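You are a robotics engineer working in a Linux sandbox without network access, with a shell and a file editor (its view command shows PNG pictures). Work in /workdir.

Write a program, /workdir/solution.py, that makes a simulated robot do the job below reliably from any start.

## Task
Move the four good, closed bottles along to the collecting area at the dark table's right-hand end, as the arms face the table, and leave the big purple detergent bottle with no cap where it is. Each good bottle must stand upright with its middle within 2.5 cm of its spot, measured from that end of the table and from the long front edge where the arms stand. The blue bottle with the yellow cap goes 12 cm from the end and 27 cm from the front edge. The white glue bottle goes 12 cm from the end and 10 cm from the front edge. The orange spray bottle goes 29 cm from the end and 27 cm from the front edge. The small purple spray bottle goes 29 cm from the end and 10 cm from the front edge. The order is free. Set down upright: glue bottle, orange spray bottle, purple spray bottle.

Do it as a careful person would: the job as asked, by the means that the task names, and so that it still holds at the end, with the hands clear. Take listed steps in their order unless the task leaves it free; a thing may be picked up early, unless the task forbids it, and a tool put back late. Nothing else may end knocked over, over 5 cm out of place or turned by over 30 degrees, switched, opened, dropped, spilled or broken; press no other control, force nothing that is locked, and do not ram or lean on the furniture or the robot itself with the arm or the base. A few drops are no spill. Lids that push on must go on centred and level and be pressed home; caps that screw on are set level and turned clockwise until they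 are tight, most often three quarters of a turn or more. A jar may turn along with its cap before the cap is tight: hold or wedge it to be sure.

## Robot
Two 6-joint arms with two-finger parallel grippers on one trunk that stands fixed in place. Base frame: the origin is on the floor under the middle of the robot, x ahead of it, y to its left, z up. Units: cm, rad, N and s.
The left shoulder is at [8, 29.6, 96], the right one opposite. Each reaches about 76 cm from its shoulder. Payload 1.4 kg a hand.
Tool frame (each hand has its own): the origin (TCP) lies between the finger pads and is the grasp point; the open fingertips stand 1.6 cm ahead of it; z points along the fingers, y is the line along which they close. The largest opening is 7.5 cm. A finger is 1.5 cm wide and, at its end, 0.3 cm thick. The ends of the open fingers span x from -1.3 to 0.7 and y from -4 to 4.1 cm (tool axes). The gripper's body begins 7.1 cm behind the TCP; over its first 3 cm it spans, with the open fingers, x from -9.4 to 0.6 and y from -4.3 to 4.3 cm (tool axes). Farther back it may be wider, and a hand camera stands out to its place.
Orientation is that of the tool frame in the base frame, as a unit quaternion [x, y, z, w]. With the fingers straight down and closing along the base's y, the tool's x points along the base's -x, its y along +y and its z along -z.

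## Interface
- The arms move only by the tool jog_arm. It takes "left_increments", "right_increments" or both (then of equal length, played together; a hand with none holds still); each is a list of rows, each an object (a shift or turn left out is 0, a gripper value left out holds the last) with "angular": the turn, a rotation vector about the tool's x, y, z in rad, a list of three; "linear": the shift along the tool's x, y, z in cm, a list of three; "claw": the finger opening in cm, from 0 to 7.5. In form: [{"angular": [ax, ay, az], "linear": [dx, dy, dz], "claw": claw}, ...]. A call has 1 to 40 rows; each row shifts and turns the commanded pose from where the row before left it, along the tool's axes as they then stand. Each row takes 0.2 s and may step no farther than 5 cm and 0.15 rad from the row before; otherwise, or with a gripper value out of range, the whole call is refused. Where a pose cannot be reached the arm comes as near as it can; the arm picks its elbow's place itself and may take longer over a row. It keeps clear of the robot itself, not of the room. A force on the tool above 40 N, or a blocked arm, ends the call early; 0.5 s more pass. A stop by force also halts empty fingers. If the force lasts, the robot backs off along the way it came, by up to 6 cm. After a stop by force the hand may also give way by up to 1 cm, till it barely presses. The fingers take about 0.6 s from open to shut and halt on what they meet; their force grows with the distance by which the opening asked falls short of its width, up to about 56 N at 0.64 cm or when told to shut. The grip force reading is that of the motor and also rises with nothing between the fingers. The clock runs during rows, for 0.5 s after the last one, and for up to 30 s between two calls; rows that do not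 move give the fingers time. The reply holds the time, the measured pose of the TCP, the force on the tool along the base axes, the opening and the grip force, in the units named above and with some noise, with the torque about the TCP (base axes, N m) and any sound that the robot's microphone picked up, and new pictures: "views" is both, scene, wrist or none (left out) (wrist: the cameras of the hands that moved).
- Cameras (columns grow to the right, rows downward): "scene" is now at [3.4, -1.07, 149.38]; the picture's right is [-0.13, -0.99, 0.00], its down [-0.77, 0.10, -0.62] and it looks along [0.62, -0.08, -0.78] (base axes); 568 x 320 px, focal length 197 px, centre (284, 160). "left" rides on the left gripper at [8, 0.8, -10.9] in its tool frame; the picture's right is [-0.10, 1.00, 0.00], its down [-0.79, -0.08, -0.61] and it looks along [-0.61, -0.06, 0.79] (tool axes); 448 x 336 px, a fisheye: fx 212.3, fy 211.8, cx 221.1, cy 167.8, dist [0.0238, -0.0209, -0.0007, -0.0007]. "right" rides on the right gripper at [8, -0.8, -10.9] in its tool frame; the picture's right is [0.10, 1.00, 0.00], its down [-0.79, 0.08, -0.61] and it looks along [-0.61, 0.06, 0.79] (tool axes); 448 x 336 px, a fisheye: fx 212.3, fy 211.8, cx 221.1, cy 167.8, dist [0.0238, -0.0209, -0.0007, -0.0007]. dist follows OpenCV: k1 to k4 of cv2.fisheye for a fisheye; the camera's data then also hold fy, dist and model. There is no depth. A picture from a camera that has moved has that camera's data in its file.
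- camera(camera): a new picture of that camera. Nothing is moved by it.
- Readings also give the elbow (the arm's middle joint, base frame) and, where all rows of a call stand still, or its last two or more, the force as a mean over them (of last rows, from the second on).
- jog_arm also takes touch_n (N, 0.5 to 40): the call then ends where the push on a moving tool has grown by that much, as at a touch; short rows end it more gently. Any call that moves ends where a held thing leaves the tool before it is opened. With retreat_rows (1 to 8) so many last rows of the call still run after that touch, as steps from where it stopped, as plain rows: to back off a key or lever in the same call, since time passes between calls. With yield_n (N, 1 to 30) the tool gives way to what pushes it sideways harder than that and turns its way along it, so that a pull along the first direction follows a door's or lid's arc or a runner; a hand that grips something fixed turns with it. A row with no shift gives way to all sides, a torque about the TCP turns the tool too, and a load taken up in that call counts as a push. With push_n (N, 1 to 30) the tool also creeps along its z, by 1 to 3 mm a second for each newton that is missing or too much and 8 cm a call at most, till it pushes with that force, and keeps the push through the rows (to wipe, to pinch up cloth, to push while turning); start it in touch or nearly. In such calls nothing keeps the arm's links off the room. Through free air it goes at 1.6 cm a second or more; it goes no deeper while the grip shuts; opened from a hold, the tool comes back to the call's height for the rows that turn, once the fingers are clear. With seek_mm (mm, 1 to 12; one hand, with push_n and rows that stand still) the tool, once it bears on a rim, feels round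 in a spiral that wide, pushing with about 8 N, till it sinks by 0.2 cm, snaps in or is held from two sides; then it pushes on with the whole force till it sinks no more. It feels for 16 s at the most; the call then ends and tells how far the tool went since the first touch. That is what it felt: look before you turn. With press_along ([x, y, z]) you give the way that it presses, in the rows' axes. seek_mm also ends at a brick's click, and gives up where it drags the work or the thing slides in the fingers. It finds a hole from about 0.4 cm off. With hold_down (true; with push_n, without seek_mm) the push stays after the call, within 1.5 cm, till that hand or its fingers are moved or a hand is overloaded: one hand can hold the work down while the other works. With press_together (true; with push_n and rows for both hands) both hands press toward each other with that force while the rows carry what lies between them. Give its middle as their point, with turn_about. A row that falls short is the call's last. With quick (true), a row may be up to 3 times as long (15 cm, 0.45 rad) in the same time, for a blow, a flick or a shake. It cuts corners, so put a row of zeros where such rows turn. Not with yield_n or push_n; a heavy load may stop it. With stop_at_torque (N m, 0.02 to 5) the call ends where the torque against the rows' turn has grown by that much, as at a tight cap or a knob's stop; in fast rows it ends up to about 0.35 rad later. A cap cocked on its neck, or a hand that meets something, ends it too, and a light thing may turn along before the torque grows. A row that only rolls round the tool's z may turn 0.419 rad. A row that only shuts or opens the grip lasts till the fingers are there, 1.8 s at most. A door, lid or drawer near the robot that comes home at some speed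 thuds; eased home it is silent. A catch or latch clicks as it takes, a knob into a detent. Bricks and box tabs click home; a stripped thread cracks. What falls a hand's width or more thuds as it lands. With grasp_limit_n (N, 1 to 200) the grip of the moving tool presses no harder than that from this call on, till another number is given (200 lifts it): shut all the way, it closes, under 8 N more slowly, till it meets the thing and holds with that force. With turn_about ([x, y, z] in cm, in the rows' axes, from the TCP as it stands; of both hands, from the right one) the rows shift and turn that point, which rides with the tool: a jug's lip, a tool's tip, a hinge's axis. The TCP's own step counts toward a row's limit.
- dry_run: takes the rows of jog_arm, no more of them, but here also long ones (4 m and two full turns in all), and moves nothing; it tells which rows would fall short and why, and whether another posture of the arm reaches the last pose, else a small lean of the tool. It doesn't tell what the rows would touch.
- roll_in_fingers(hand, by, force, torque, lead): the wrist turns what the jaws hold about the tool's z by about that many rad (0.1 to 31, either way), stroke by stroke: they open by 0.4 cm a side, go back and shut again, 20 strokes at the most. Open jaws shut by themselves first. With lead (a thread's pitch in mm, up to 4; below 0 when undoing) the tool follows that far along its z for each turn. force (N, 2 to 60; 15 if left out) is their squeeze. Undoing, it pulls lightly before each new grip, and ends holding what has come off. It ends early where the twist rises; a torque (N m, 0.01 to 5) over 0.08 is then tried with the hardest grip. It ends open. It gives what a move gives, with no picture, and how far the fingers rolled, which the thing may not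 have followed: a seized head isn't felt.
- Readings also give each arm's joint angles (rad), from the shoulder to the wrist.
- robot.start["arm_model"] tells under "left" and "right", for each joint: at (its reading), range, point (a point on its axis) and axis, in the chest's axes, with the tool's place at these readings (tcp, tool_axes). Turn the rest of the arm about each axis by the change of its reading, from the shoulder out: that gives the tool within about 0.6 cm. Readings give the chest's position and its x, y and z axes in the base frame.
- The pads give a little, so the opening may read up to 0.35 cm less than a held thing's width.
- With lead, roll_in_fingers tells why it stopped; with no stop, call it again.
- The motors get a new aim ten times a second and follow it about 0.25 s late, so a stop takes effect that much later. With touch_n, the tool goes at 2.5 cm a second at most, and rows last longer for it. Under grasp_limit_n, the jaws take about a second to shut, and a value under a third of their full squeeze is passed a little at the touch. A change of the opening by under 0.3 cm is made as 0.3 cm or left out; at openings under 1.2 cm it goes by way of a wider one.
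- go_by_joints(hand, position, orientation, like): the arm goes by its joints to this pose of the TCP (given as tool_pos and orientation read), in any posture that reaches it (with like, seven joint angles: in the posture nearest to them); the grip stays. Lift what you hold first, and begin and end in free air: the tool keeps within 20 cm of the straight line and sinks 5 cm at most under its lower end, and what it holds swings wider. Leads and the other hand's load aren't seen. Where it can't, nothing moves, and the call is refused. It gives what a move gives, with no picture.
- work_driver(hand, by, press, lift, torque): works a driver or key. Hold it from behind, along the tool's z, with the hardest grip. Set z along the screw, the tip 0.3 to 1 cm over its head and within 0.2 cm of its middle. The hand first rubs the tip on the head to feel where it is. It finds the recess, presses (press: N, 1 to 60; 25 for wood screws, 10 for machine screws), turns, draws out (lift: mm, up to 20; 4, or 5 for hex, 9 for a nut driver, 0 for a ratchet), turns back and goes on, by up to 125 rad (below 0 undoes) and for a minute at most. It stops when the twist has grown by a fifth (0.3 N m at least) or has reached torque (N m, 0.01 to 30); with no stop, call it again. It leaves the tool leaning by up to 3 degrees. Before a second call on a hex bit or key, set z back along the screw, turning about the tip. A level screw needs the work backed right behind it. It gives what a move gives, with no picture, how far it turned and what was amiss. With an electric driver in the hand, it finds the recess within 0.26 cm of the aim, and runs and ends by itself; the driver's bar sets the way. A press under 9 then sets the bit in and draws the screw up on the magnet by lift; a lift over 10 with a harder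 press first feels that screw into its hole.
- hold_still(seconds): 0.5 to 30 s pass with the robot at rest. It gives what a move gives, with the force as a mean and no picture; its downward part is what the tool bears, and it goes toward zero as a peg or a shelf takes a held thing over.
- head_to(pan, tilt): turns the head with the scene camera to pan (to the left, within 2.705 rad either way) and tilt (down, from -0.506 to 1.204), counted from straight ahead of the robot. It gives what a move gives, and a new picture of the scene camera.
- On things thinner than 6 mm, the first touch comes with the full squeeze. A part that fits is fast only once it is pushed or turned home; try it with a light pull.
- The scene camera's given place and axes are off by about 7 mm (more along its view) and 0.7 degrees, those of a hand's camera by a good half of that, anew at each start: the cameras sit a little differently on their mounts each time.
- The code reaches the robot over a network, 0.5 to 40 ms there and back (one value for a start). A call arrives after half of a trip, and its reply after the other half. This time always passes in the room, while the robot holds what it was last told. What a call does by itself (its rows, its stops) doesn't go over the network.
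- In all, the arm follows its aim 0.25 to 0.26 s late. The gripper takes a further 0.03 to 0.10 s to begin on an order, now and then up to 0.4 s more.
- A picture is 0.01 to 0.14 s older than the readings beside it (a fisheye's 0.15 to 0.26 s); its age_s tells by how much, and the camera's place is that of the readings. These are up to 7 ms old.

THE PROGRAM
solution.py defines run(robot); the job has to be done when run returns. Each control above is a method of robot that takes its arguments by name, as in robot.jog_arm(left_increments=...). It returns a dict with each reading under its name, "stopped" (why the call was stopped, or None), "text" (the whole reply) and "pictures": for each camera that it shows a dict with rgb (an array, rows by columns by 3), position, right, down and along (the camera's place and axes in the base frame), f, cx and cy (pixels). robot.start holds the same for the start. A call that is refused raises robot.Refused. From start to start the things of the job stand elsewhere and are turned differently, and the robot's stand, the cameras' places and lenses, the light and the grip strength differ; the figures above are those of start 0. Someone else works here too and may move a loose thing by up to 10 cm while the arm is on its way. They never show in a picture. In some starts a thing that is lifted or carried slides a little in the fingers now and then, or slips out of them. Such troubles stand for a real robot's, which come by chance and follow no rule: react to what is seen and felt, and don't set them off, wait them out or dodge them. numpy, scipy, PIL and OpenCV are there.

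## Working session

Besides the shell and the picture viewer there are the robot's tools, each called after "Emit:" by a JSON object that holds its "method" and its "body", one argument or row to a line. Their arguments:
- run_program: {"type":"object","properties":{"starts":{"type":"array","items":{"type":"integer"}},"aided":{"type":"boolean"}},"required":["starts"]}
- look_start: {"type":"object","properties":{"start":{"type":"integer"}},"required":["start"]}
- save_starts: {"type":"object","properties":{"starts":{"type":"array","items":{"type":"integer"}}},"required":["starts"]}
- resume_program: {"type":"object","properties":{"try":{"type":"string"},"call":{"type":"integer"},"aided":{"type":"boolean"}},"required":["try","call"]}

Start 0 reads:
t: 0.0
left_tool_pos: [29.82, 24.37, 88.52]
left_orientation: [0.001, 1.0, -0.004, -0.001]
left_contact_force: [0.1, 0.7, 0.1]
left_moment: [-0.01, -0.02, 0.02]
left_width: 7.5
left_finger_force: 0.1
left_joint angles: [0.192, 0.131, 0.0, 2.07, 0.939, 1.56, 0.19]
left_elbow: [11.41, 29.0, 122.19]
right_tool_pos: [39.82, -29.95, 88.42]
right_orientation: [-0.005, 1.0, -0.004, 0.003]
right_contact_force: [0.6, -0.1, -1.2]
right_moment: [0.02, 0.02, -0.01]
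right_width: 7.5
right_finger_force: 0.1
right_joint angles: [0.005, 0.468, 0.0, 1.628, 1.042, 1.578, -0.005]
right_elbow: [19.89, -29.9, 119.59]
chest position: [0.01, 0.0, 96.01]
chest axes: [[1.0, 0.0, 0.0], [0.0, 1.0, 0.0], [0.0, 0.0, 1.0]]
head pan, tilt: [-0.133, 0.897]
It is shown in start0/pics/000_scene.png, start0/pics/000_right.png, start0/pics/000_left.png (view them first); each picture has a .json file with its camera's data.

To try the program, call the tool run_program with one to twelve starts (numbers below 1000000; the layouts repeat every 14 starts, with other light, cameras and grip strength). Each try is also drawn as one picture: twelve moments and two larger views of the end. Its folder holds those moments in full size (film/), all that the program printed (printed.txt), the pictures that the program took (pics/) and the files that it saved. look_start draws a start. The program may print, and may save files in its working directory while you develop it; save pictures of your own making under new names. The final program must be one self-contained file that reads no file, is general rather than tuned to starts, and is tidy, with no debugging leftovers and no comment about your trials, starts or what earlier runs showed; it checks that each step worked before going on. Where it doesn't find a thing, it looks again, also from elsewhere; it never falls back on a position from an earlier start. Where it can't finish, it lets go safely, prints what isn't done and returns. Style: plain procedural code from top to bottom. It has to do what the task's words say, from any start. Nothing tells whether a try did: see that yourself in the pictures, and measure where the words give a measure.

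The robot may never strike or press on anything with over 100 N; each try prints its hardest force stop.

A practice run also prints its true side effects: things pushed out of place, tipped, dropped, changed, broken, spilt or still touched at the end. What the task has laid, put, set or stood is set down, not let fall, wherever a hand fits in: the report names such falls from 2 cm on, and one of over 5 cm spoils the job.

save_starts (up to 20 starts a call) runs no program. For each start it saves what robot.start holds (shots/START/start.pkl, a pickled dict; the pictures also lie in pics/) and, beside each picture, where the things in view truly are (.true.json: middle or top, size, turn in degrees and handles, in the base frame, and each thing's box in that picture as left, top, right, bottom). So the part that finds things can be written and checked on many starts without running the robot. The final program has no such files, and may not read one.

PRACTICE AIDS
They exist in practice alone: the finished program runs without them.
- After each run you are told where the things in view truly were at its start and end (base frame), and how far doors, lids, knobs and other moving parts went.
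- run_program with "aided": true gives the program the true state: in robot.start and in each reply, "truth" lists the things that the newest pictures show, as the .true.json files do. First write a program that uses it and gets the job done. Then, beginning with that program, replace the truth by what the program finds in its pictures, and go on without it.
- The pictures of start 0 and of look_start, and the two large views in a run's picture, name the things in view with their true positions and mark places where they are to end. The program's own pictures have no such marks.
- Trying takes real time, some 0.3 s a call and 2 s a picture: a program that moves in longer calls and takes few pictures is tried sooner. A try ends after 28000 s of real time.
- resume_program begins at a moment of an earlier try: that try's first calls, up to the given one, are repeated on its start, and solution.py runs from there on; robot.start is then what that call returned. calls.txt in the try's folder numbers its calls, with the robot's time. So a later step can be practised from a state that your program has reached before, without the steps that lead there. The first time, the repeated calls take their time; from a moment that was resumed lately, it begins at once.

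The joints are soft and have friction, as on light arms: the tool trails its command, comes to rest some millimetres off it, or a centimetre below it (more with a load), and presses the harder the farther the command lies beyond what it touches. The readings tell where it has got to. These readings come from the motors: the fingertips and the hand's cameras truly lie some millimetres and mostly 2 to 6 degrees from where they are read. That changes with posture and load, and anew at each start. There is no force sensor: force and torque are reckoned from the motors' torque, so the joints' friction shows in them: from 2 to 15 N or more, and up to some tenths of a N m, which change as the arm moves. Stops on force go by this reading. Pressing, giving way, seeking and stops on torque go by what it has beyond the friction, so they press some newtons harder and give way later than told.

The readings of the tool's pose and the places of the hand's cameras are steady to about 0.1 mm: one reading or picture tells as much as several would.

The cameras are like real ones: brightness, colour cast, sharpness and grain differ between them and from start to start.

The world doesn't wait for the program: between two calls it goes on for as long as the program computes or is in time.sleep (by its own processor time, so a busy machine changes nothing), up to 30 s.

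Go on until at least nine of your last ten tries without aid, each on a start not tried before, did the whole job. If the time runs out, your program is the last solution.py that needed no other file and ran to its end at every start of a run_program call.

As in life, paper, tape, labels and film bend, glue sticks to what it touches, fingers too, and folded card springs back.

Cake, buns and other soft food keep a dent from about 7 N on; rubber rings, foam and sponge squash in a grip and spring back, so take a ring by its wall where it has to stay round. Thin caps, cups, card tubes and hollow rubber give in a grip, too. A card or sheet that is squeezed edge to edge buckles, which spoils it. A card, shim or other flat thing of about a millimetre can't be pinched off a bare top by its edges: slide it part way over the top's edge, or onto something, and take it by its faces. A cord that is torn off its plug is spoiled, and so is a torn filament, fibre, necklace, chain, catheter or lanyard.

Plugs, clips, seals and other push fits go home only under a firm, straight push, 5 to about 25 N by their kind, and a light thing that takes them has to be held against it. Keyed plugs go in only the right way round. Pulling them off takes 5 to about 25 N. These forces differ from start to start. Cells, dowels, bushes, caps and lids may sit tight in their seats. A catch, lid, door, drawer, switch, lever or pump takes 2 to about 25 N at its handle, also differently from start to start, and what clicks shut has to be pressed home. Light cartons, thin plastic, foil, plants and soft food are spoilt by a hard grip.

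```bash
cd /workdir; ls -laR . | head -50; cat start0/pics/*.json; nproc; python3 -V
```

```text
.:
total 16
drwxr-xr-x  4 agent agent 4096 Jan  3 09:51 .
drwxr-xr-x 22 root  root  4096 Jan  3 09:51 ..
drwxr-xr-x  2 agent agent 4096 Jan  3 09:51 pics
drwxr-xr-x  3 agent agent 4096 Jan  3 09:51 start0

./pics:
total 8
drwxr-xr-x 2 agent agent 4096 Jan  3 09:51 .
drwxr-xr-x 4 agent agent 4096 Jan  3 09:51 ..

./start0:
total 12
drwxr-xr-x 3 agent agent 4096 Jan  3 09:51 .
drwxr-xr-x 4 agent agent 4096 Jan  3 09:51 ..
drwxr-xr-x 2 agent agent 4096 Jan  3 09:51 pics

./start0/pics:
total 680
drwxr-xr-x 2 agent agent   4096 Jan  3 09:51 .
drwxr-xr-x 3 agent agent   4096 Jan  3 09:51 ..
-rw-r--r-- 1 agent agent    272 Jan  1  1970 000_left.json
-rw-r--r-- 1 agent agent 228885 Jan  1  1970 000_left.png
-rw-r--r-- 1 agent agent    275 Jan  1  1970 000_right.json
-rw-r--r-- 1 agent agent 189295 Jan  1  1970 000_right.png
-rw-r--r-- 1 agent agent    195 Jan  1  1970 000_scene.json
-rw-r--r-- 1 agent agent 250202 Jan  1  1970 000_scene.png
{"position": [21.9, 25.24, 99.41], "right": [0.0991, 0.995, -0.0097], "down": [0.7875, -0.0725, 0.6121], "along": [0.6084, -0.0684, -0.7907], "f": 212.3, "cx": 221.1, "cy": 167.8, "fy": 211.8, "dist": [0.0238, -0.0209, -0.0007, -0.0007], "model": "fisheye", "age_s": 0.24}{"position": [31.87, -30.71, 99.33], "right": [-0.1078, 0.9942, -0.0077], "down": [0.7822, 0.0895, 0.6167], "along": [0.6138, 0.0604, -0.7872], "f": 212.3, "cx": 221.1, "cy": 167.8, "fy": 211.8, "dist": [0.0238, -0.0209, -0.0007, -0.0007], "model": "fisheye", "age_s": 0.203}{"position": [3.4, -1.07, 149.38], "right": [-0.1328, -0.9911, 0.0], "down": [-0.7749, 0.1039, -0.6235], "along": [0.6179, -0.0828, -0.7819], "f": 197.0, "cx": 284.0, "cy": 160.0, "age_s": 0.018}2
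Python 3.13.15
```

View /workdir/start0/pics/000_scene.png

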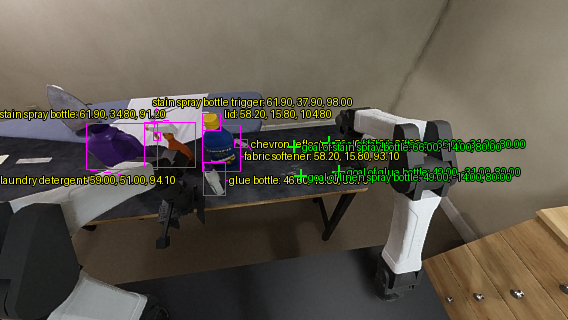

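View /workdir/start0/pics/000_right.png

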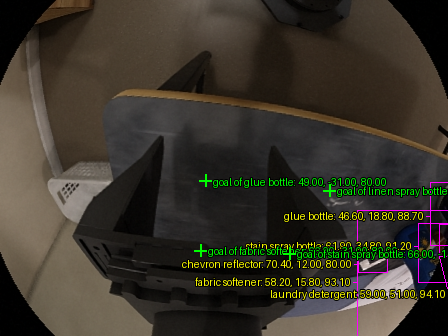

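View /workdir/start0/pics/000_left.png

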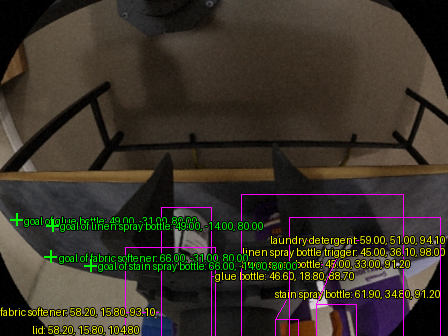

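Emit:
{"method": "save_starts", "body": {
  "starts": [0,1,2,3,4,5,6,7,8,9,10,11,12,13,14,15,16,17,18,19]
}}

```text
shots/0: start.pkl, pics/000_scene.true.json, pics/000_right.true.json, pics/000_left.true.json
shots/1: start.pkl, pics/000_scene.true.json, pics/000_right.true.json, pics/000_left.true.json
shots/2: start.pkl, pics/000_scene.true.json, pics/000_right.true.json, pics/000_left.true.json
shots/3: start.pkl, pics/000_scene.true.json, pics/000_right.true.json, pics/000_left.true.json
shots/4: start.pkl, pics/000_scene.true.json, pics/000_right.true.json, pics/000_left.true.json
shots/5: start.pkl, pics/000_scene.true.json, pics/000_right.true.json, pics/000_left.true.json
shots/6: start.pkl, pics/000_scene.true.json, pics/000_right.true.json, pics/000_left.true.json
shots/7: start.pkl, pics/000_scene.true.json, pics/000_right.true.json, pics/000_left.true.json
shots/8: start.pkl, pics/000_scene.true.json, pics/000_right.true.json, pics/000_left.true.json
shots/9: start.pkl, pics/000_scene.true.json, pics/000_right.true.json, pics/000_left.true.json
shots/10: start.pkl, pics/000_scene.true.json, pics/000_right.true.json, pics/000_left.true.json
shots/11: start.pkl, pics/000_scene.true.json, pics/000_right.true.json, pics/000_left.true.json
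shots/12: start.pkl, pics/000_scene.true.json, pics/000_right.true.json, pics/000_left.true.json
shots/13: start.pkl, pics/000_scene.true.json, pics/000_right.true.json, pics/000_left.true.json
shots/14: start.pkl, pics/000_scene.true.json, pics/000_right.true.json, pics/000_left.true.json
shots/15: start.pkl, pics/000_scene.true.json, pics/000_right.true.json, pics/000_left.true.json
shots/16: start.pkl, pics/000_scene.true.json, pics/000_right.true.json, pics/000_left.true.json
shots/17: start.pkl, pics/000_scene.true.json, pics/000_right.true.json, pics/000_left.true.json
shots/18: start.pkl, pics/000_scene.true.json, pics/000_right.true.json, pics/000_left.true.json
start 19: the simulator could not run this start; take another
```

Emit:
{"method": "look_start", "body": {
  "start": 1
}}

```text
t: 0.0
left_tool_pos: [30.65, 29.78, 89.11]
left_orientation: [0.004, 1.0, -0.004, 0.002]
left_contact_force: [-0.4, -0.1, 0.1]
left_moment: [-0.02, 0.01, -0.05]
left_width: 7.49
left_finger_force: 0.0
left_joint angles: [0.005, 0.129, 0.0, 2.049, 0.96, 1.564, -0.003]
left_elbow: [11.39, 30.01, 122.21]
right_tool_pos: [40.0, -29.98, 88.96]
right_orientation: [-0.005, 1.0, -0.003, 0.005]
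right_contact_force: [-0.1, -1.2, -0.6]
right_moment: [-0.02, 0.0, -0.02]
right_width: 7.49
right_finger_force: 0.0
right_joint angles: [0.005, 0.464, 0.0, 1.611, 1.059, 1.578, -0.005]
right_elbow: [19.79, -29.91, 119.61]
chest position: [0.01, 0.01, 96.0]
chest axes: [[1.0, 0.0, 0.0], [0.0, 1.0, 0.0], [0.0, 0.0, 1.0]]
head pan, tilt: [0.182, 0.873]
pictures: runs/002_start1/pics/000_scene.png, runs/002_start1/pics/000_right.png, runs/002_start1/pics/000_left.png
```

```bash
cd /workdir; ls shots/0 shots/0/pics; cat shots/0/pics/000_scene.true.json; echo; python3 -c "
import pickle,numpy as np
s=pickle.load(open('shots/0/start.pkl','rb'))
for k,v in s.items():
    if k=='pictures':
        for c,p in v.items(): print(c,{a:(b if a!='rgb' else b.shape) for a,b in p.items()})
    else: print(k,':',v)
"; pip list 2>/dev/null
```

```text
shots/0:
pics
start.pkl

shots/0/pics:
000_left.json
000_left.png
000_left.true.json
000_right.json
000_right.png
000_right.true.json
000_scene.json
000_scene.png
000_scene.true.json
{"time_s": 0.0, "things": [{"name": "fabric softener", "centre": [58.2, 15.8, 93.1], "size": [11.2, 6.6, 26.3], "yaw": -90.0, "tilt": 0, "foot_top_z": [80.0, 106.3], "box": [202, 125, 240, 171]}, {"name": "table right end", "top": [58.5, -24.0, 80.0], "size": [34.0, 35.0], "yaw": -90.0}, {"name": "glue bottle", "centre": [46.6, 18.8, 88.7], "size": [6.6, 4.2, 17.5], "yaw": 30.0, "tilt": 0, "foot_top_z": [80.0, 97.5], "box": [203, 162, 225, 195]}, {"name": "stain spray bottle", "centre": [61.9, 34.8, 91.2], "size": [9.9, 5.2, 22.5], "yaw": -90.0, "tilt": 0, "foot_top_z": [80.0, 102.5], "box": [144, 122, 195, 167]}, {"name": "linen spray bottle", "centre": [45.0, 33.0, 91.2], "size": [9.9, 5.2, 22.5], "yaw": -90.0, "tilt": 0, "foot_top_z": [80.0, 102.5]}, {"name":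 "linen spray bottle trigger", "centre": [45.0, 36.1, 98.0], "handles": [[45.0, 36.8, 97.5]], "moves": "turns", "axis": [-1.0, 0.0, 0.0], "pivot": [45.0, 35.7, 100.3], "now": -0.0, "shut_open": [0.0, 20.0]}, {"name": "lid", "centre": [58.2, 15.8, 104.8], "size": [5.0, 5.0, 3.6], "yaw": -90.0, "tilt": 0, "foot_top_z": [103.0, 106.6], "box": [202, 113, 220, 130]}, {"name": "stain spray bottle trigger", "centre": [61.9, 37.9, 98.0], "handles": [[61.9, 38.6, 97.5]], "moves": "turns", "axis": [-1.0, 0.0, 0.0], "pivot": [61.9, 37.5, 100.3], "now": -0.0, "shut_open": [0.0, 20.0], "box": [153, 132, 160, 140]}, {"name": "laundry detergent", "centre": [59.0, 51.0, 94.1], "size": [16.5, 9.2, 28.3], "yaw": -90.0, "tilt": 0, "foot_top_z": [80.0, 108.3], "handles": [[59.0, 44.3, 96.3]], "box": [86, 123, 157, 169]}, {"name": "chevron reflector", "centre": [70.4, 12.0, 80.0], "corners": [[74.0, 12.0, 80.0], [69.3, 17.2, 80.0], [67.7, 15.8, 80.0], [69.3, 6.8, 80.0]], "top_z": 80.0, "own_corners": [[67.7, 15.8, 80.0], [67.7, 8.2, 80.0], [74.0, 12.0, 80.0], [74.0, 12.0, 80.0]], "lies_open": 1.0, "box": [234, 139, 247, 147]}]}
stopped : None
text : t: 0.0
left_tool_pos: [29.82, 24.37, 88.52]
left_orientation: [0.001, 1.0, -0.004, -0.001]
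left_contact_force: [0.1, 0.7, 0.1]
left_moment: [-0.01, -0.02, 0.02]
left_width: 7.5
left_finger_force: 0.1
left_joint angles: [0.192, 0.131, 0.0, 2.07, 0.939, 1.56, 0.19]
left_elbow: [11.41, 29.0, 122.19]
right_tool_pos: [39.82, -29.95, 88.42]
right_orientation: [-0.005, 1.0, -0.004, 0.003]
right_contact_force: [0.6, -0.1, -1.2]
right_moment: [0.02, 0.02, -0.01]
right_width: 7.5
right_finger_force: 0.1
right_joint angles: [0.005, 0.468, 0.0, 1.628, 1.042, 1.578, -0.005]
right_elbow: [19.89, -29.9, 119.59]
chest position: [0.01, 0.0, 96.01]
chest axes: [[1.0, 0.0, 0.0], [0.0, 1.0, 0.0], [0.0, 0.0, 1.0]]
head pan, tilt: [-0.133, 0.897]
t : 0.0
left_tool_pos : [29.82, 24.37, 88.52]
left_orientation : [0.001, 1.0, -0.004, -0.001]
left_contact_force : [0.1, 0.7, 0.1]
left_moment : [-0.01, -0.02, 0.02]
left_width : 7.5
left_finger_force : 0.1
left_joint angles : [0.192, 0.131, 0.0, 2.07, 0.939, 1.56, 0.19]
left_elbow : [11.41, 29.0, 122.19]
right_tool_pos : [39.82, -29.95, 88.42]
right_orientation : [-0.005, 1.0, -0.004, 0.003]
right_contact_force : [0.6, -0.1, -1.2]
right_moment : [0.02, 0.02, -0.01]
right_width : 7.5
right_finger_force : 0.1
right_joint angles : [0.005, 0.468, 0.0, 1.628, 1.042, 1.578, -0.005]
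right_elbow : [19.89, -29.9, 119.59]
chest position : [0.01, 0.0, 96.01]
chest axes : [[1.0, 0.0, 0.0], [0.0, 1.0, 0.0], [0.0, 0.0, 1.0]]
head pan, tilt : [-0.133, 0.897]
scene {'position': array([  3.4 ,  -1.07, 149.38]), 'right': array([-0.1328, -0.9911,  0.    ]), 'down': array([-0.7749,  0.1039, -0.6235]), 'along': array([ 0.6179, -0.0828, -0.7819]), 'f': 197.0, 'cx': 284.0, 'cy': 160.0, 'age_s': 0.018, 'rgb': (320, 568, 3)}
right {'position': array([ 31.87, -30.71,  99.33]), 'right': array([-0.1078,  0.9942, -0.0077]), 'down': array([0.7822, 0.0895, 0.6167]), 'along': array([ 0.6138,  0.0604, -0.7872]), 'f': 212.3, 'cx': 221.1, 'cy': 167.8, 'fy': 211.8, 'dist': array([ 0.0238, -0.0209, -0.0007, -0.0007]), 'model': 'fisheye', 'age_s': 0.203, 'rgb': (336, 448, 3)}
left {'position': array([21.9 , 25.24, 99.41]), 'right': array([ 0.0991,  0.995 , -0.0097]), 'down': array([ 0.7875, -0.0725,  0.6121]), 'along': array([ 0.6084, -0.0684, -0.7907]), 'f': 212.3, 'cx': 221.1, 'cy': 167.8, 'fy': 211.8, 'dist': array([ 0.0238, -0.0209, -0.0007, -0.0007]), 'model': 'fisheye', 'age_s': 0.24, 'rgb': (336, 448, 3)}
arm_model : {'left': {'at': [0.19164, 0.13177, 0.0, 2.07048, 0.93969, 1.5612, 0.19042], 'range': [[-2.58309, 3.01942], [-1.53589, 2.05949], [0.0, 0.0], [0.03491, 3.05433], [-1.53589, 1.53589], [0.03491, 3.10669], [-2.05949, 2.05949]], 'point': [[6.0, 30.0, -4.09], [7.96, 29.62, 0.0], [7.96, 29.62, 0.0], [11.37, 28.96, 26.17], [34.26, 24.52, 16.55], [38.14, 23.77, 9.15], [34.25, 24.49, 5.62]], 'axis': [[0.0, 0.0, -1.0], [0.1904, 0.9817, 0.0], [0.0, 0.0, 0.0], [0.1904, 0.9817, 0.0], [0.1904, 0.9817, 0.0], [0.9817, -0.1904, -0.0002], [0.002, 0.0094, 1.0]], 'slides': [False, False, False, False, False, False, False], 'tcp': [29.82, 24.37, -7.47], 'tool_axes': [[-1.0, 0.0012,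 0.002], [0.0012, 1.0, -0.0094], [-0.002, -0.0094, -1.0]]}, 'right': {'at': [0.00489, 0.46705, 0.0, 1.62839, 1.04109, 1.57778, -0.00593], 'range': [[-2.58309, 3.01942], [-1.53589, 2.05949], [0.0, 0.0], [0.03491, 3.05433], [-1.53589, 1.53589], [0.03491, 3.10669], [-2.05949, 2.05949]], 'point': [[6.0, -30.0, -4.09], [8.0, -29.99, 0.0], [8.0, -29.99, 0.0], [19.89, -29.93, 23.57], [44.1, -29.81, 16.5], [48.08, -29.79, 9.12], [44.15, -29.84, 5.57]], 'axis': [[0.0, 0.0, 1.0], [-0.005, 1.0, 0.0], [0.0, 0.0, 0.0], [-0.005, 1.0, 0.0], [-0.005, 1.0, 0.0], [-1.0, -0.005, -0.0051], [0.0052, -0.007, -1.0]], 'slides': [False, False, False, False, False, False, False], 'tcp': [39.82, -29.97, -7.56], 'tool_axes': [[-0.9999, -0.0109, -0.0051], [-0.0108, 0.9999, -0.0071], [0.0052, -0.007, -1.0]]}}
```

View /workdir/runs/002_start1/pics/000_scene.png

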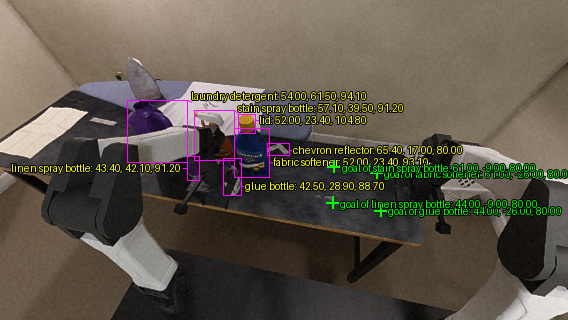

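```bash
cd /workdir; cat > tab.py <<'E'
import json,glob,pickle
for s in range(19):
    th={}
    for c in ['scene','left','right']:
        for t in json.load(open(f'shots/{s}/pics/000_{c}.true.json'))['things']:
            th.setdefault(t['name'],t)
    st=pickle.load(open(f'shots/{s}/start.pkl','rb'))
    print('==',s,st['left_tool_pos'],st['right_tool_pos'],st['head pan, tilt'],st['pictures']['scene']['position'],st['pictures']['scene']['f'],st['pictures']['left']['f'],st['chest position'])
    for n,t in th.items():
        if 'trigger' in n or n=='lid': continue
        print('   ',n,t.get('centre',t.get('top')),t.get('size'),t.get('yaw'))
E
python3 tab.py
python3 -c "
import pickle,numpy as np,cv2
ims=[pickle.load(open(f'shots/{s}/start.pkl','rb'))['pictures']['scene']['rgb'] for s in range(15)]
M=np.vstack([np.hstack(ims[i:i+3]) for i in range(0,15,3)])
cv2.imwrite('pics/m.png',M[...,::-1])
"
```

```text
== 0 [29.82, 24.37, 88.52] [39.82, -29.95, 88.42] [-0.133, 0.897] [  3.4   -1.07 149.38] 197.0 212.3 [0.01, 0.0, 96.01]
    fabric softener [58.2, 15.8, 93.1] [11.2, 6.6, 26.3] -90.0
    table right end [58.5, -24.0, 80.0] [34.0, 35.0] -90.0
    glue bottle [46.6, 18.8, 88.7] [6.6, 4.2, 17.5] 30.0
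    stain spray bottle [61.9, 34.8, 91.2] [9.9, 5.2, 22.5] -90.0
    linen spray bottle [45.0, 33.0, 91.2] [9.9, 5.2, 22.5] -90.0
    laundry detergent [59.0, 51.0, 94.1] [16.5, 9.2, 28.3] -90.0
    chevron reflector [70.4, 12.0, 80.0] None None
== 1 [30.65, 29.78, 89.11] [40.0, -29.98, 88.96] [0.182, 0.873] [  3.49   1.49 149.58] 213.0 212.3 [0.01, 0.01, 96.0]
    fabric softener [52.0, 23.4, 93.1] [11.2, 6.6, 26.3] -90.0
    table right end [53.5, -19.0, 80.0] [34.0, 35.0] -90.0
    glue bottle [42.5, 28.9, 88.7] [6.6, 4.2, 17.5] 179.0
    stain spray bottle [57.1, 39.5, 91.2] [9.9, 5.2, 22.5] -90.0
    linen spray bottle [43.4, 42.1, 91.2] [9.9, 5.2, 22.5] -90.0
    chevron reflector [65.4, 17.0, 80.0] None None
    laundry detergent [54.0, 61.5, 94.1] [16.5, 9.2, 28.3] -90.0
== 2 [30.62, 30.28, 88.51] [39.75, -30.26, 88.44] [0.206, 0.784] [  3.93   1.78 150.35] 237.8 212.3 [0.0, 0.02, 95.99]
    fabric softener [51.8, 8.7, 93.1] [11.2, 6.6, 26.3] -90.0
    table right end [58.5, -19.0, 80.0] [34.0, 35.0] -90.0
    glue bottle [47.2, 19.9, 88.7] [6.6, 4.2, 17.5] 2.0
    stain spray bottle [59.8, 33.5, 91.2] [9.9, 5.2, 22.5] -90.0
    linen spray bottle [47.4, 32.6, 91.2] [9.9, 5.2, 22.5] -90.0
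    laundry detergent [59.0, 48.7, 94.1] [16.5, 9.2, 28.3] -90.0
    chevron reflector [70.4, 17.0, 80.0] None None
== 3 [39.76, 29.88, 88.55] [39.73, -30.31, 88.48] [0.065, 0.749] [  4.28   0.58 150.65] 246.3 212.3 [-0.01, -0.01, 95.97]
    fabric softener [62.5, 13.9, 93.1] [11.2, 6.6, 26.3] -90.0
    table right end [58.5, -19.0, 80.0] [34.0, 35.0] -90.0
    glue bottle [45.9, 14.4, 88.7] [6.6, 4.2, 17.5] -136.0
    stain spray bottle [59.5, 40.6, 91.2] [9.9, 5.2, 22.5] -90.0
    linen spray bottle [45.2, 42.2, 91.2] [9.9, 5.2, 22.5] -90.0
    chevron reflector [70.4, 17.0, 80.0] None None
    laundry detergent [59.0, 59.2, 94.1] [16.5, 9.2, 28.3] -90.0
== 4 [30.83, 30.1, 88.46] [39.35, -29.95, 88.41] [0.113, 0.824] [  3.86   0.97 150.  ] 252.9 212.3 [0.0, 0.02, 96.01]
    fabric softener [50.1, 23.2, 93.1] [11.2, 6.6, 26.3] -90.0
    table right end [53.5, -19.0, 80.0] [34.0, 35.0] -90.0
    glue bottle [41.8, 14.9, 88.7] [6.6, 4.2, 17.5] -163.0
    stain spray bottle [50.5, 37.1, 91.2] [9.9, 5.2, 22.5] -90.0
    linen spray bottle [41.8, 40.1, 91.2] [9.9, 5.2, 22.5] -90.0
    laundry detergent [54.0, 55.9, 94.1] [16.5, 9.2, 28.3] -90.0
    chevron reflector [65.4, 17.0, 80.0] None None
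== 5 [39.43, 30.32, 88.86] [39.75, -30.34, 88.45] [-0.054, 0.798] [  4.03  -0.47 150.23] 193.7 212.3 [-0.01, -0.02, 96.01]
    fabric softener [69.2, 4.4, 93.1] [11.2, 6.6, 26.3] -90.0
    table right end [53.5, -19.0, 80.0] [34.0, 35.0] -90.0
    glue bottle [41.9, 5.5, 88.7] [6.6, 4.2, 17.5] 71.0
    stain spray bottle [57.4, 14.2, 91.2] [9.9, 5.2, 22.5] -90.0
    linen spray bottle [42.4, 19.1, 91.2] [9.9, 5.2, 22.5] -90.0
    laundry detergent [54.0, 38.4, 94.1] [16.5, 9.2, 28.3] -90.0
    chevron reflector [65.4, 17.0, 80.0] None None
== 6 [30.57, 30.17, 88.49] [39.68, -29.91, 88.45] [0.161, 0.873] [  3.52   1.32 149.59] 207.1 212.3 [-0.0, 0.01, 96.01]
    fabric softener [60.2, 6.4, 93.1] [11.2, 6.6, 26.3] -90.0
    table right end [53.5, -14.0, 80.0] [34.0, 35.0] -90.0
    glue bottle [42.9, 7.3, 88.7] [6.6, 4.2, 17.5] -148.0
    stain spray bottle [51.7, 18.0, 91.2] [9.9, 5.2, 22.5] -90.0
    linen spray bottle [42.3, 18.6, 91.2] [9.9, 5.2, 22.5] -90.0
    laundry detergent [54.0, 36.0, 94.1] [16.5, 9.2, 28.3] -90.0
    chevron reflector [65.4, 22.0, 80.0] None None
== 7 [29.9, 24.65, 88.47] [39.76, -30.02, 88.43] [0.248, 0.869] [  3.47   2.04 149.53] 226.7 212.3 [0.0, -0.01, 96.01]
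    fabric softener [49.7, 23.8, 93.1] [11.2, 6.6, 26.3] -90.0
    table right end [53.5, -19.0, 80.0] [34.0, 35.0] -90.0
    glue bottle [41.1, 27.2, 88.7] [6.6, 4.2, 17.5] 102.0
    stain spray bottle [55.5, 43.0, 91.2] [9.9, 5.2, 22.5] -90.0
    linen spray bottle [42.8, 42.4, 91.2] [9.9, 5.2, 22.5] -90.0
    chevron reflector [65.4, 17.0, 80.0] None None
    laundry detergent [54.0, 59.0, 94.1] [16.5, 9.2, 28.3] -90.0
== 8 [30.57, 30.03, 88.46] [39.82, -29.94, 88.42] [0.14, 0.859] [  3.63   1.15 149.71] 236.1 212.3 [-0.01, -0.01, 96.0]
    fabric softener [56.6, 14.0, 93.1] [11.2, 6.6, 26.3] -90.0
    table right end [58.5, -24.0, 80.0] [34.0, 35.0] -90.0
    glue bottle [45.8, 15.1, 88.7] [6.6, 4.2, 17.5] -168.0
    stain spray bottle [55.8, 37.6, 91.2] [9.9, 5.2, 22.5] -90.0
    linen spray bottle [45.7, 38.3, 91.2] [9.9, 5.2, 22.5] -90.0
    laundry detergent [59.0, 54.6, 94.1] [16.5, 9.2, 28.3] -90.0
    chevron reflector [70.4, 12.0, 80.0] None None
== 9 [30.27, 30.05, 88.88] [39.65, -30.0, 88.43] [0.065, 0.979] [  2.94   0.48 148.75] 226.8 212.3 [-0.01, -0.01, 96.0]
    fabric softener [69.0, 3.9, 93.1] [11.2, 6.6, 26.3] -90.0
    table right end [58.5, -19.0, 80.0] [34.0, 35.0] -90.0
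    glue bottle [47.9, 20.7, 88.7] [6.6, 4.2, 17.5] 52.0
    stain spray bottle [56.4, 31.2, 91.2] [9.9, 5.2, 22.5] -90.0
    linen spray bottle [46.3, 35.6, 91.2] [9.9, 5.2, 22.5] -90.0
    laundry detergent [59.0, 52.8, 94.1] [16.5, 9.2, 28.3] -90.0
    chevron reflector [70.4, 17.0, 80.0] None None
== 10 [30.57, 30.04, 88.5] [39.65, -30.0, 88.43] [0.265, 0.759] [  3.93   2.31 150.55] 202.1 212.3 [0.0, 0.01, 95.99]
    fabric softener [62.6, 11.8, 93.1] [11.2, 6.6, 26.3] -90.0
    table right end [58.5, -19.0, 80.0] [34.0, 35.0] -90.0
    glue bottle [49.6, 22.6, 88.7] [6.6, 4.2, 17.5] 3.0
    stain spray bottle [59.0, 34.9, 91.2] [9.9, 5.2, 22.5] -90.0
    linen spray bottle [49.2, 33.0, 91.2] [9.9, 5.2, 22.5] -90.0
    laundry detergent [59.0, 58.4, 94.1] [16.5, 9.2, 28.3] -90.0
== 11 [30.71, 30.11, 89.24] [40.07, -30.0, 89.0] [0.147, 0.775] [  4.06   1.29 150.41] 211.2 212.3 [0.0, 0.0, 96.0]
    fabric softener [57.1, 22.0, 93.1] [11.2, 6.6, 26.3] -90.0
    table right end [58.5, -19.0, 80.0] [34.0, 35.0] -90.0
    glue bottle [45.8, 11.4, 88.7] [6.6, 4.2, 17.5] -101.0
    stain spray bottle [59.0, 40.9, 91.2] [9.9, 5.2, 22.5] -90.0
    linen spray bottle [47.5, 37.4, 91.2] [9.9, 5.2, 22.5] -90.0
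    laundry detergent [59.0, 59.1, 94.1] [16.5, 9.2, 28.3] -90.0
    chevron reflector [70.4, 17.0, 80.0] None None
== 12 [38.9, 22.01, 88.59] [39.88, -29.92, 88.47] [0.188, 0.803] [  3.86   1.61 150.17] 251.6 212.3 [0.0, -0.01, 96.0]
    fabric softener [54.6, 8.8, 93.1] [11.2, 6.6, 26.3] -90.0
    table right end [53.5, -19.0, 80.0] [34.0, 35.0] -90.0
    glue bottle [43.3, 7.2, 88.7] [6.6, 4.2, 17.5] 33.0
    stain spray bottle [52.7, 35.6, 91.2] [9.9, 5.2, 22.5] -90.0
    linen spray bottle [41.6, 33.7, 91.2] [9.9, 5.2, 22.5] -85.0
    chevron reflector [65.4, 17.0, 80.0] None None
    laundry detergent [54.0, 52.7, 94.1] [16.5, 9.2, 28.3] -90.0
== 13 [30.56, 29.82, 88.41] [39.67, -30.36, 88.45] [0.005, 0.803] [4.0200e+00 4.0000e-02 1.5017e+02] 208.6 212.3 [-0.01, 0.02, 96.01]
    fabric softener [73.2, 7.2, 93.1] [11.2, 6.6, 26.3] -90.0
    table right end [58.5, -14.0, 80.0] [34.0, 35.0] -90.0
    glue bottle [46.6, 9.2, 88.7] [6.6, 4.2, 17.5] -178.0
    stain spray bottle [62.2, 25.0, 91.2] [9.9, 5.2, 22.5] -90.0
    linen spray bottle [48.8, 22.8, 91.2] [9.9, 5.2, 22.5] -90.0
    laundry detergent [59.0, 42.8, 94.1] [16.5, 9.2, 28.3] -90.0
    chevron reflector [70.4, 22.0, 80.0] None None
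== 14 [29.84, 24.43, 88.53] [39.84, -30.05, 88.42] [0.138, 0.738] [  4.26   1.22 150.74] 223.4 212.3 [0.01, -0.01, 95.99]
    fabric softener [58.2, 15.8, 93.1] [11.2, 6.6, 26.3] -90.0
    table right end [58.5, -24.0, 80.0] [34.0, 35.0] -90.0
    glue bottle [46.6, 18.8, 88.7] [6.6, 4.2, 17.5] 30.0
    stain spray bottle [61.9, 34.8, 91.2] [9.9, 5.2, 22.5] -90.0
    linen spray bottle [45.0, 33.0, 91.2] [9.9, 5.2, 22.5] -90.0
    laundry detergent [59.0, 51.0, 94.1] [16.5, 9.2, 28.3] -90.0
    chevron reflector [70.4, 12.0, 80.0] None None
== 15 [30.66, 30.24, 89.01] [39.86, -30.05, 88.86] [0.321, 1.042] [  2.15   2.25 148.29] 231.7 212.3 [0.02, 0.02, 95.99]
    fabric softener [52.0, 23.4, 93.1] [11.2, 6.6, 26.3] -90.0
    table right end [53.5, -19.0, 80.0] [34.0, 35.0] -90.0
    glue bottle [42.5, 28.9, 88.7] [6.6, 4.2, 17.5] 179.0
    stain spray bottle [57.1, 39.5, 91.2] [9.9, 5.2, 22.5] -90.0
    linen spray bottle [43.4, 42.1, 91.2] [9.9, 5.2, 22.5] -90.0
    chevron reflector [65.4, 17.0, 80.0] None None
    laundry detergent [54.0, 61.5, 94.1] [16.5, 9.2, 28.3] -90.0
== 16 [30.55, 29.8, 88.46] [39.76, -30.06, 88.43] [0.065, 0.784] [  4.1    0.56 150.35] 217.8 212.3 [-0.0, -0.01, 96.0]
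    fabric softener [51.8, 8.7, 93.1] [11.2, 6.6, 26.3] -90.0
    table right end [58.5, -19.0, 80.0] [34.0, 35.0] -90.0
    glue bottle [47.2, 19.9, 88.7] [6.6, 4.2, 17.5] 2.0
    stain spray bottle [59.8, 33.5, 91.2] [9.9, 5.2, 22.5] -90.0
    linen spray bottle [47.4, 32.6, 91.2] [9.9, 5.2, 22.5] -90.0
    laundry detergent [59.0, 48.7, 94.1] [16.5, 9.2, 28.3] -90.0
    chevron reflector [70.4, 17.0, 80.0] None None
== 17 [39.75, 29.95, 88.55] [39.69, -29.96, 88.45] [0.223, 0.74] [  4.11   1.98 150.72] 200.1 212.3 [-0.0, 0.0, 96.0]
    fabric softener [62.5, 13.9, 93.1] [11.2, 6.6, 26.3] -90.0
    table right end [58.5, -19.0, 80.0] [34.0, 35.0] -90.0
    glue bottle [45.9, 14.4, 88.7] [6.6, 4.2, 17.5] -136.0
    stain spray bottle [59.5, 40.6, 91.2] [9.9, 5.2, 22.5] -90.0
    linen spray bottle [45.2, 42.2, 91.2] [9.9, 5.2, 22.5] -90.0
    chevron reflector [70.4, 17.0, 80.0] None None
    laundry detergent [59.0, 59.2, 94.1] [16.5, 9.2, 28.3] -90.0
== 18 [30.84, 30.17, 88.47] [39.39, -29.93, 88.42] [0.213, 0.965] [  2.87   1.62 148.84] 251.0 212.3 [-0.01, -0.02, 96.0]
    fabric softener [50.1, 23.2, 93.1] [11.2, 6.6, 26.3] -90.0
    table right end [53.5, -19.0, 80.0] [34.0, 35.0] -90.0
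    glue bottle [41.8, 14.9, 88.7] [6.6, 4.2, 17.5] -163.0
    stain spray bottle [50.5, 37.1, 91.2] [9.9, 5.2, 22.5] -90.0
    linen spray bottle [41.8, 40.1, 91.2] [9.9, 5.2, 22.5] -90.0
    laundry detergent [54.0, 55.9, 94.1] [16.5, 9.2, 28.3] -90.0
    chevron reflector [65.4, 17.0, 80.0] None None
```

View /workdir/pics/m.png

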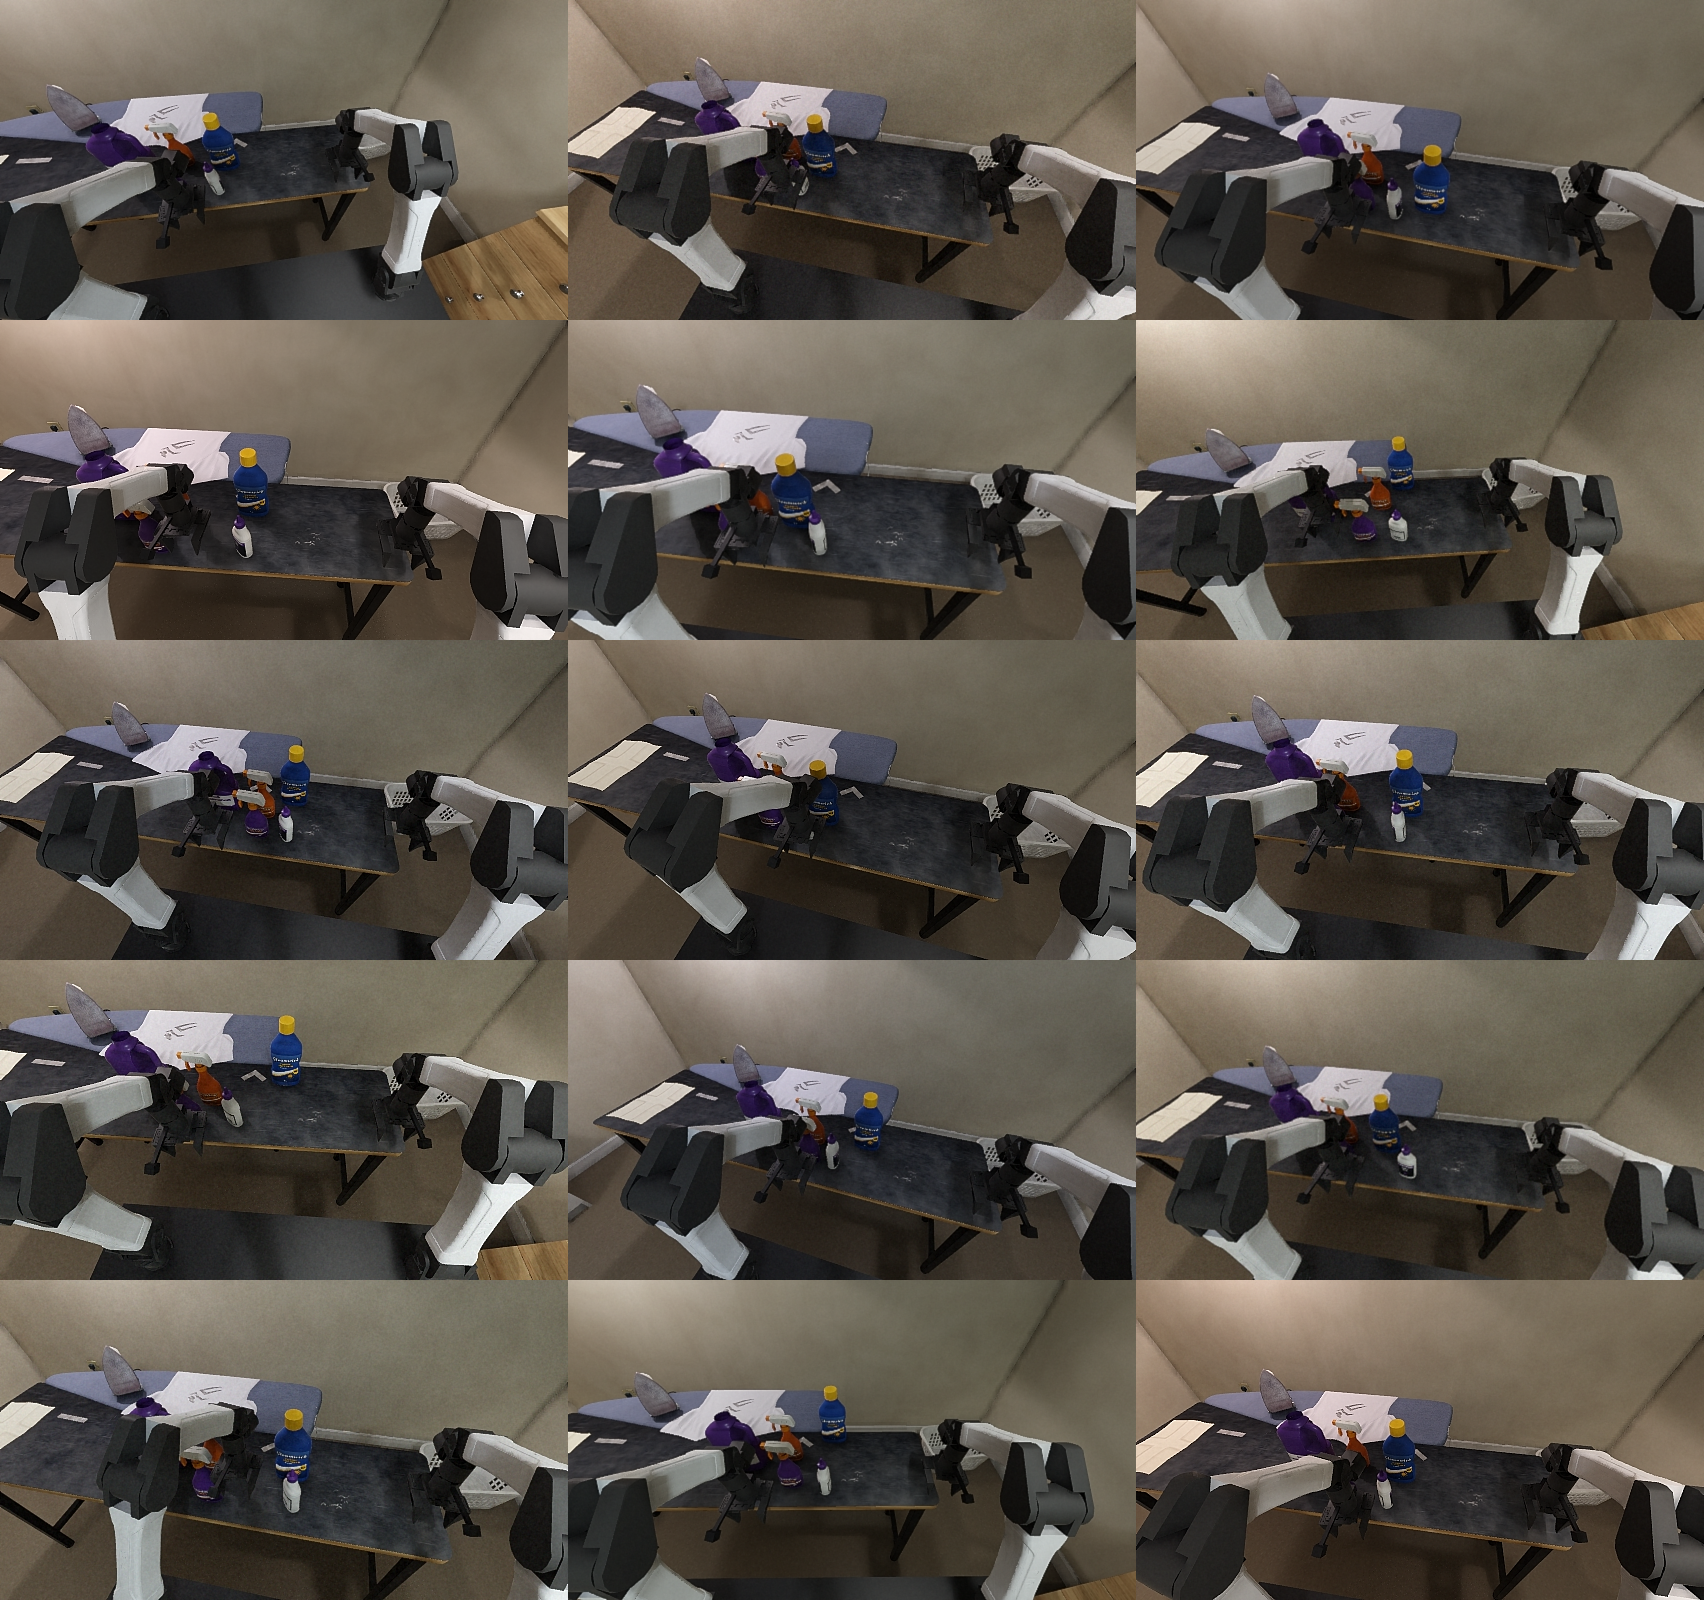

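```bash
cd /workdir; python3 -c "
import pickle,numpy as np,cv2
def g(s,c='scene'): return pickle.load(open(f'shots/{s}/start.pkl','rb'))['pictures'][c]['rgb']
a=cv2.resize(g(13)[90:240,110:310],None,fx=4,fy=4,interpolation=cv2.INTER_CUBIC)
b=cv2.resize(g(9)[40:190,90:290+0],None,fx=4,fy=4,interpolation=cv2.INTER_CUBIC)
c=cv2.resize(g(6)[80:230,150:350+0],None,fx=4,fy=4,interpolation=cv2.INTER_CUBIC)
d=cv2.resize(g(12)[90:240,140:340+0],None,fx=4,fy=4,interpolation=cv2.INTER_CUBIC)
cv2.imwrite('pics/m.png',np.vstack([np.hstack([a,b]),np.hstack([c,d])])[...,::-1])
M=np.vstack([np.hstack([g(s,c) for s in (3,5,12,9)]) for c in ('left','right')])
cv2.imwrite('pics/m2.png',M[...,::-1])
"
```

```text
(no output)
```

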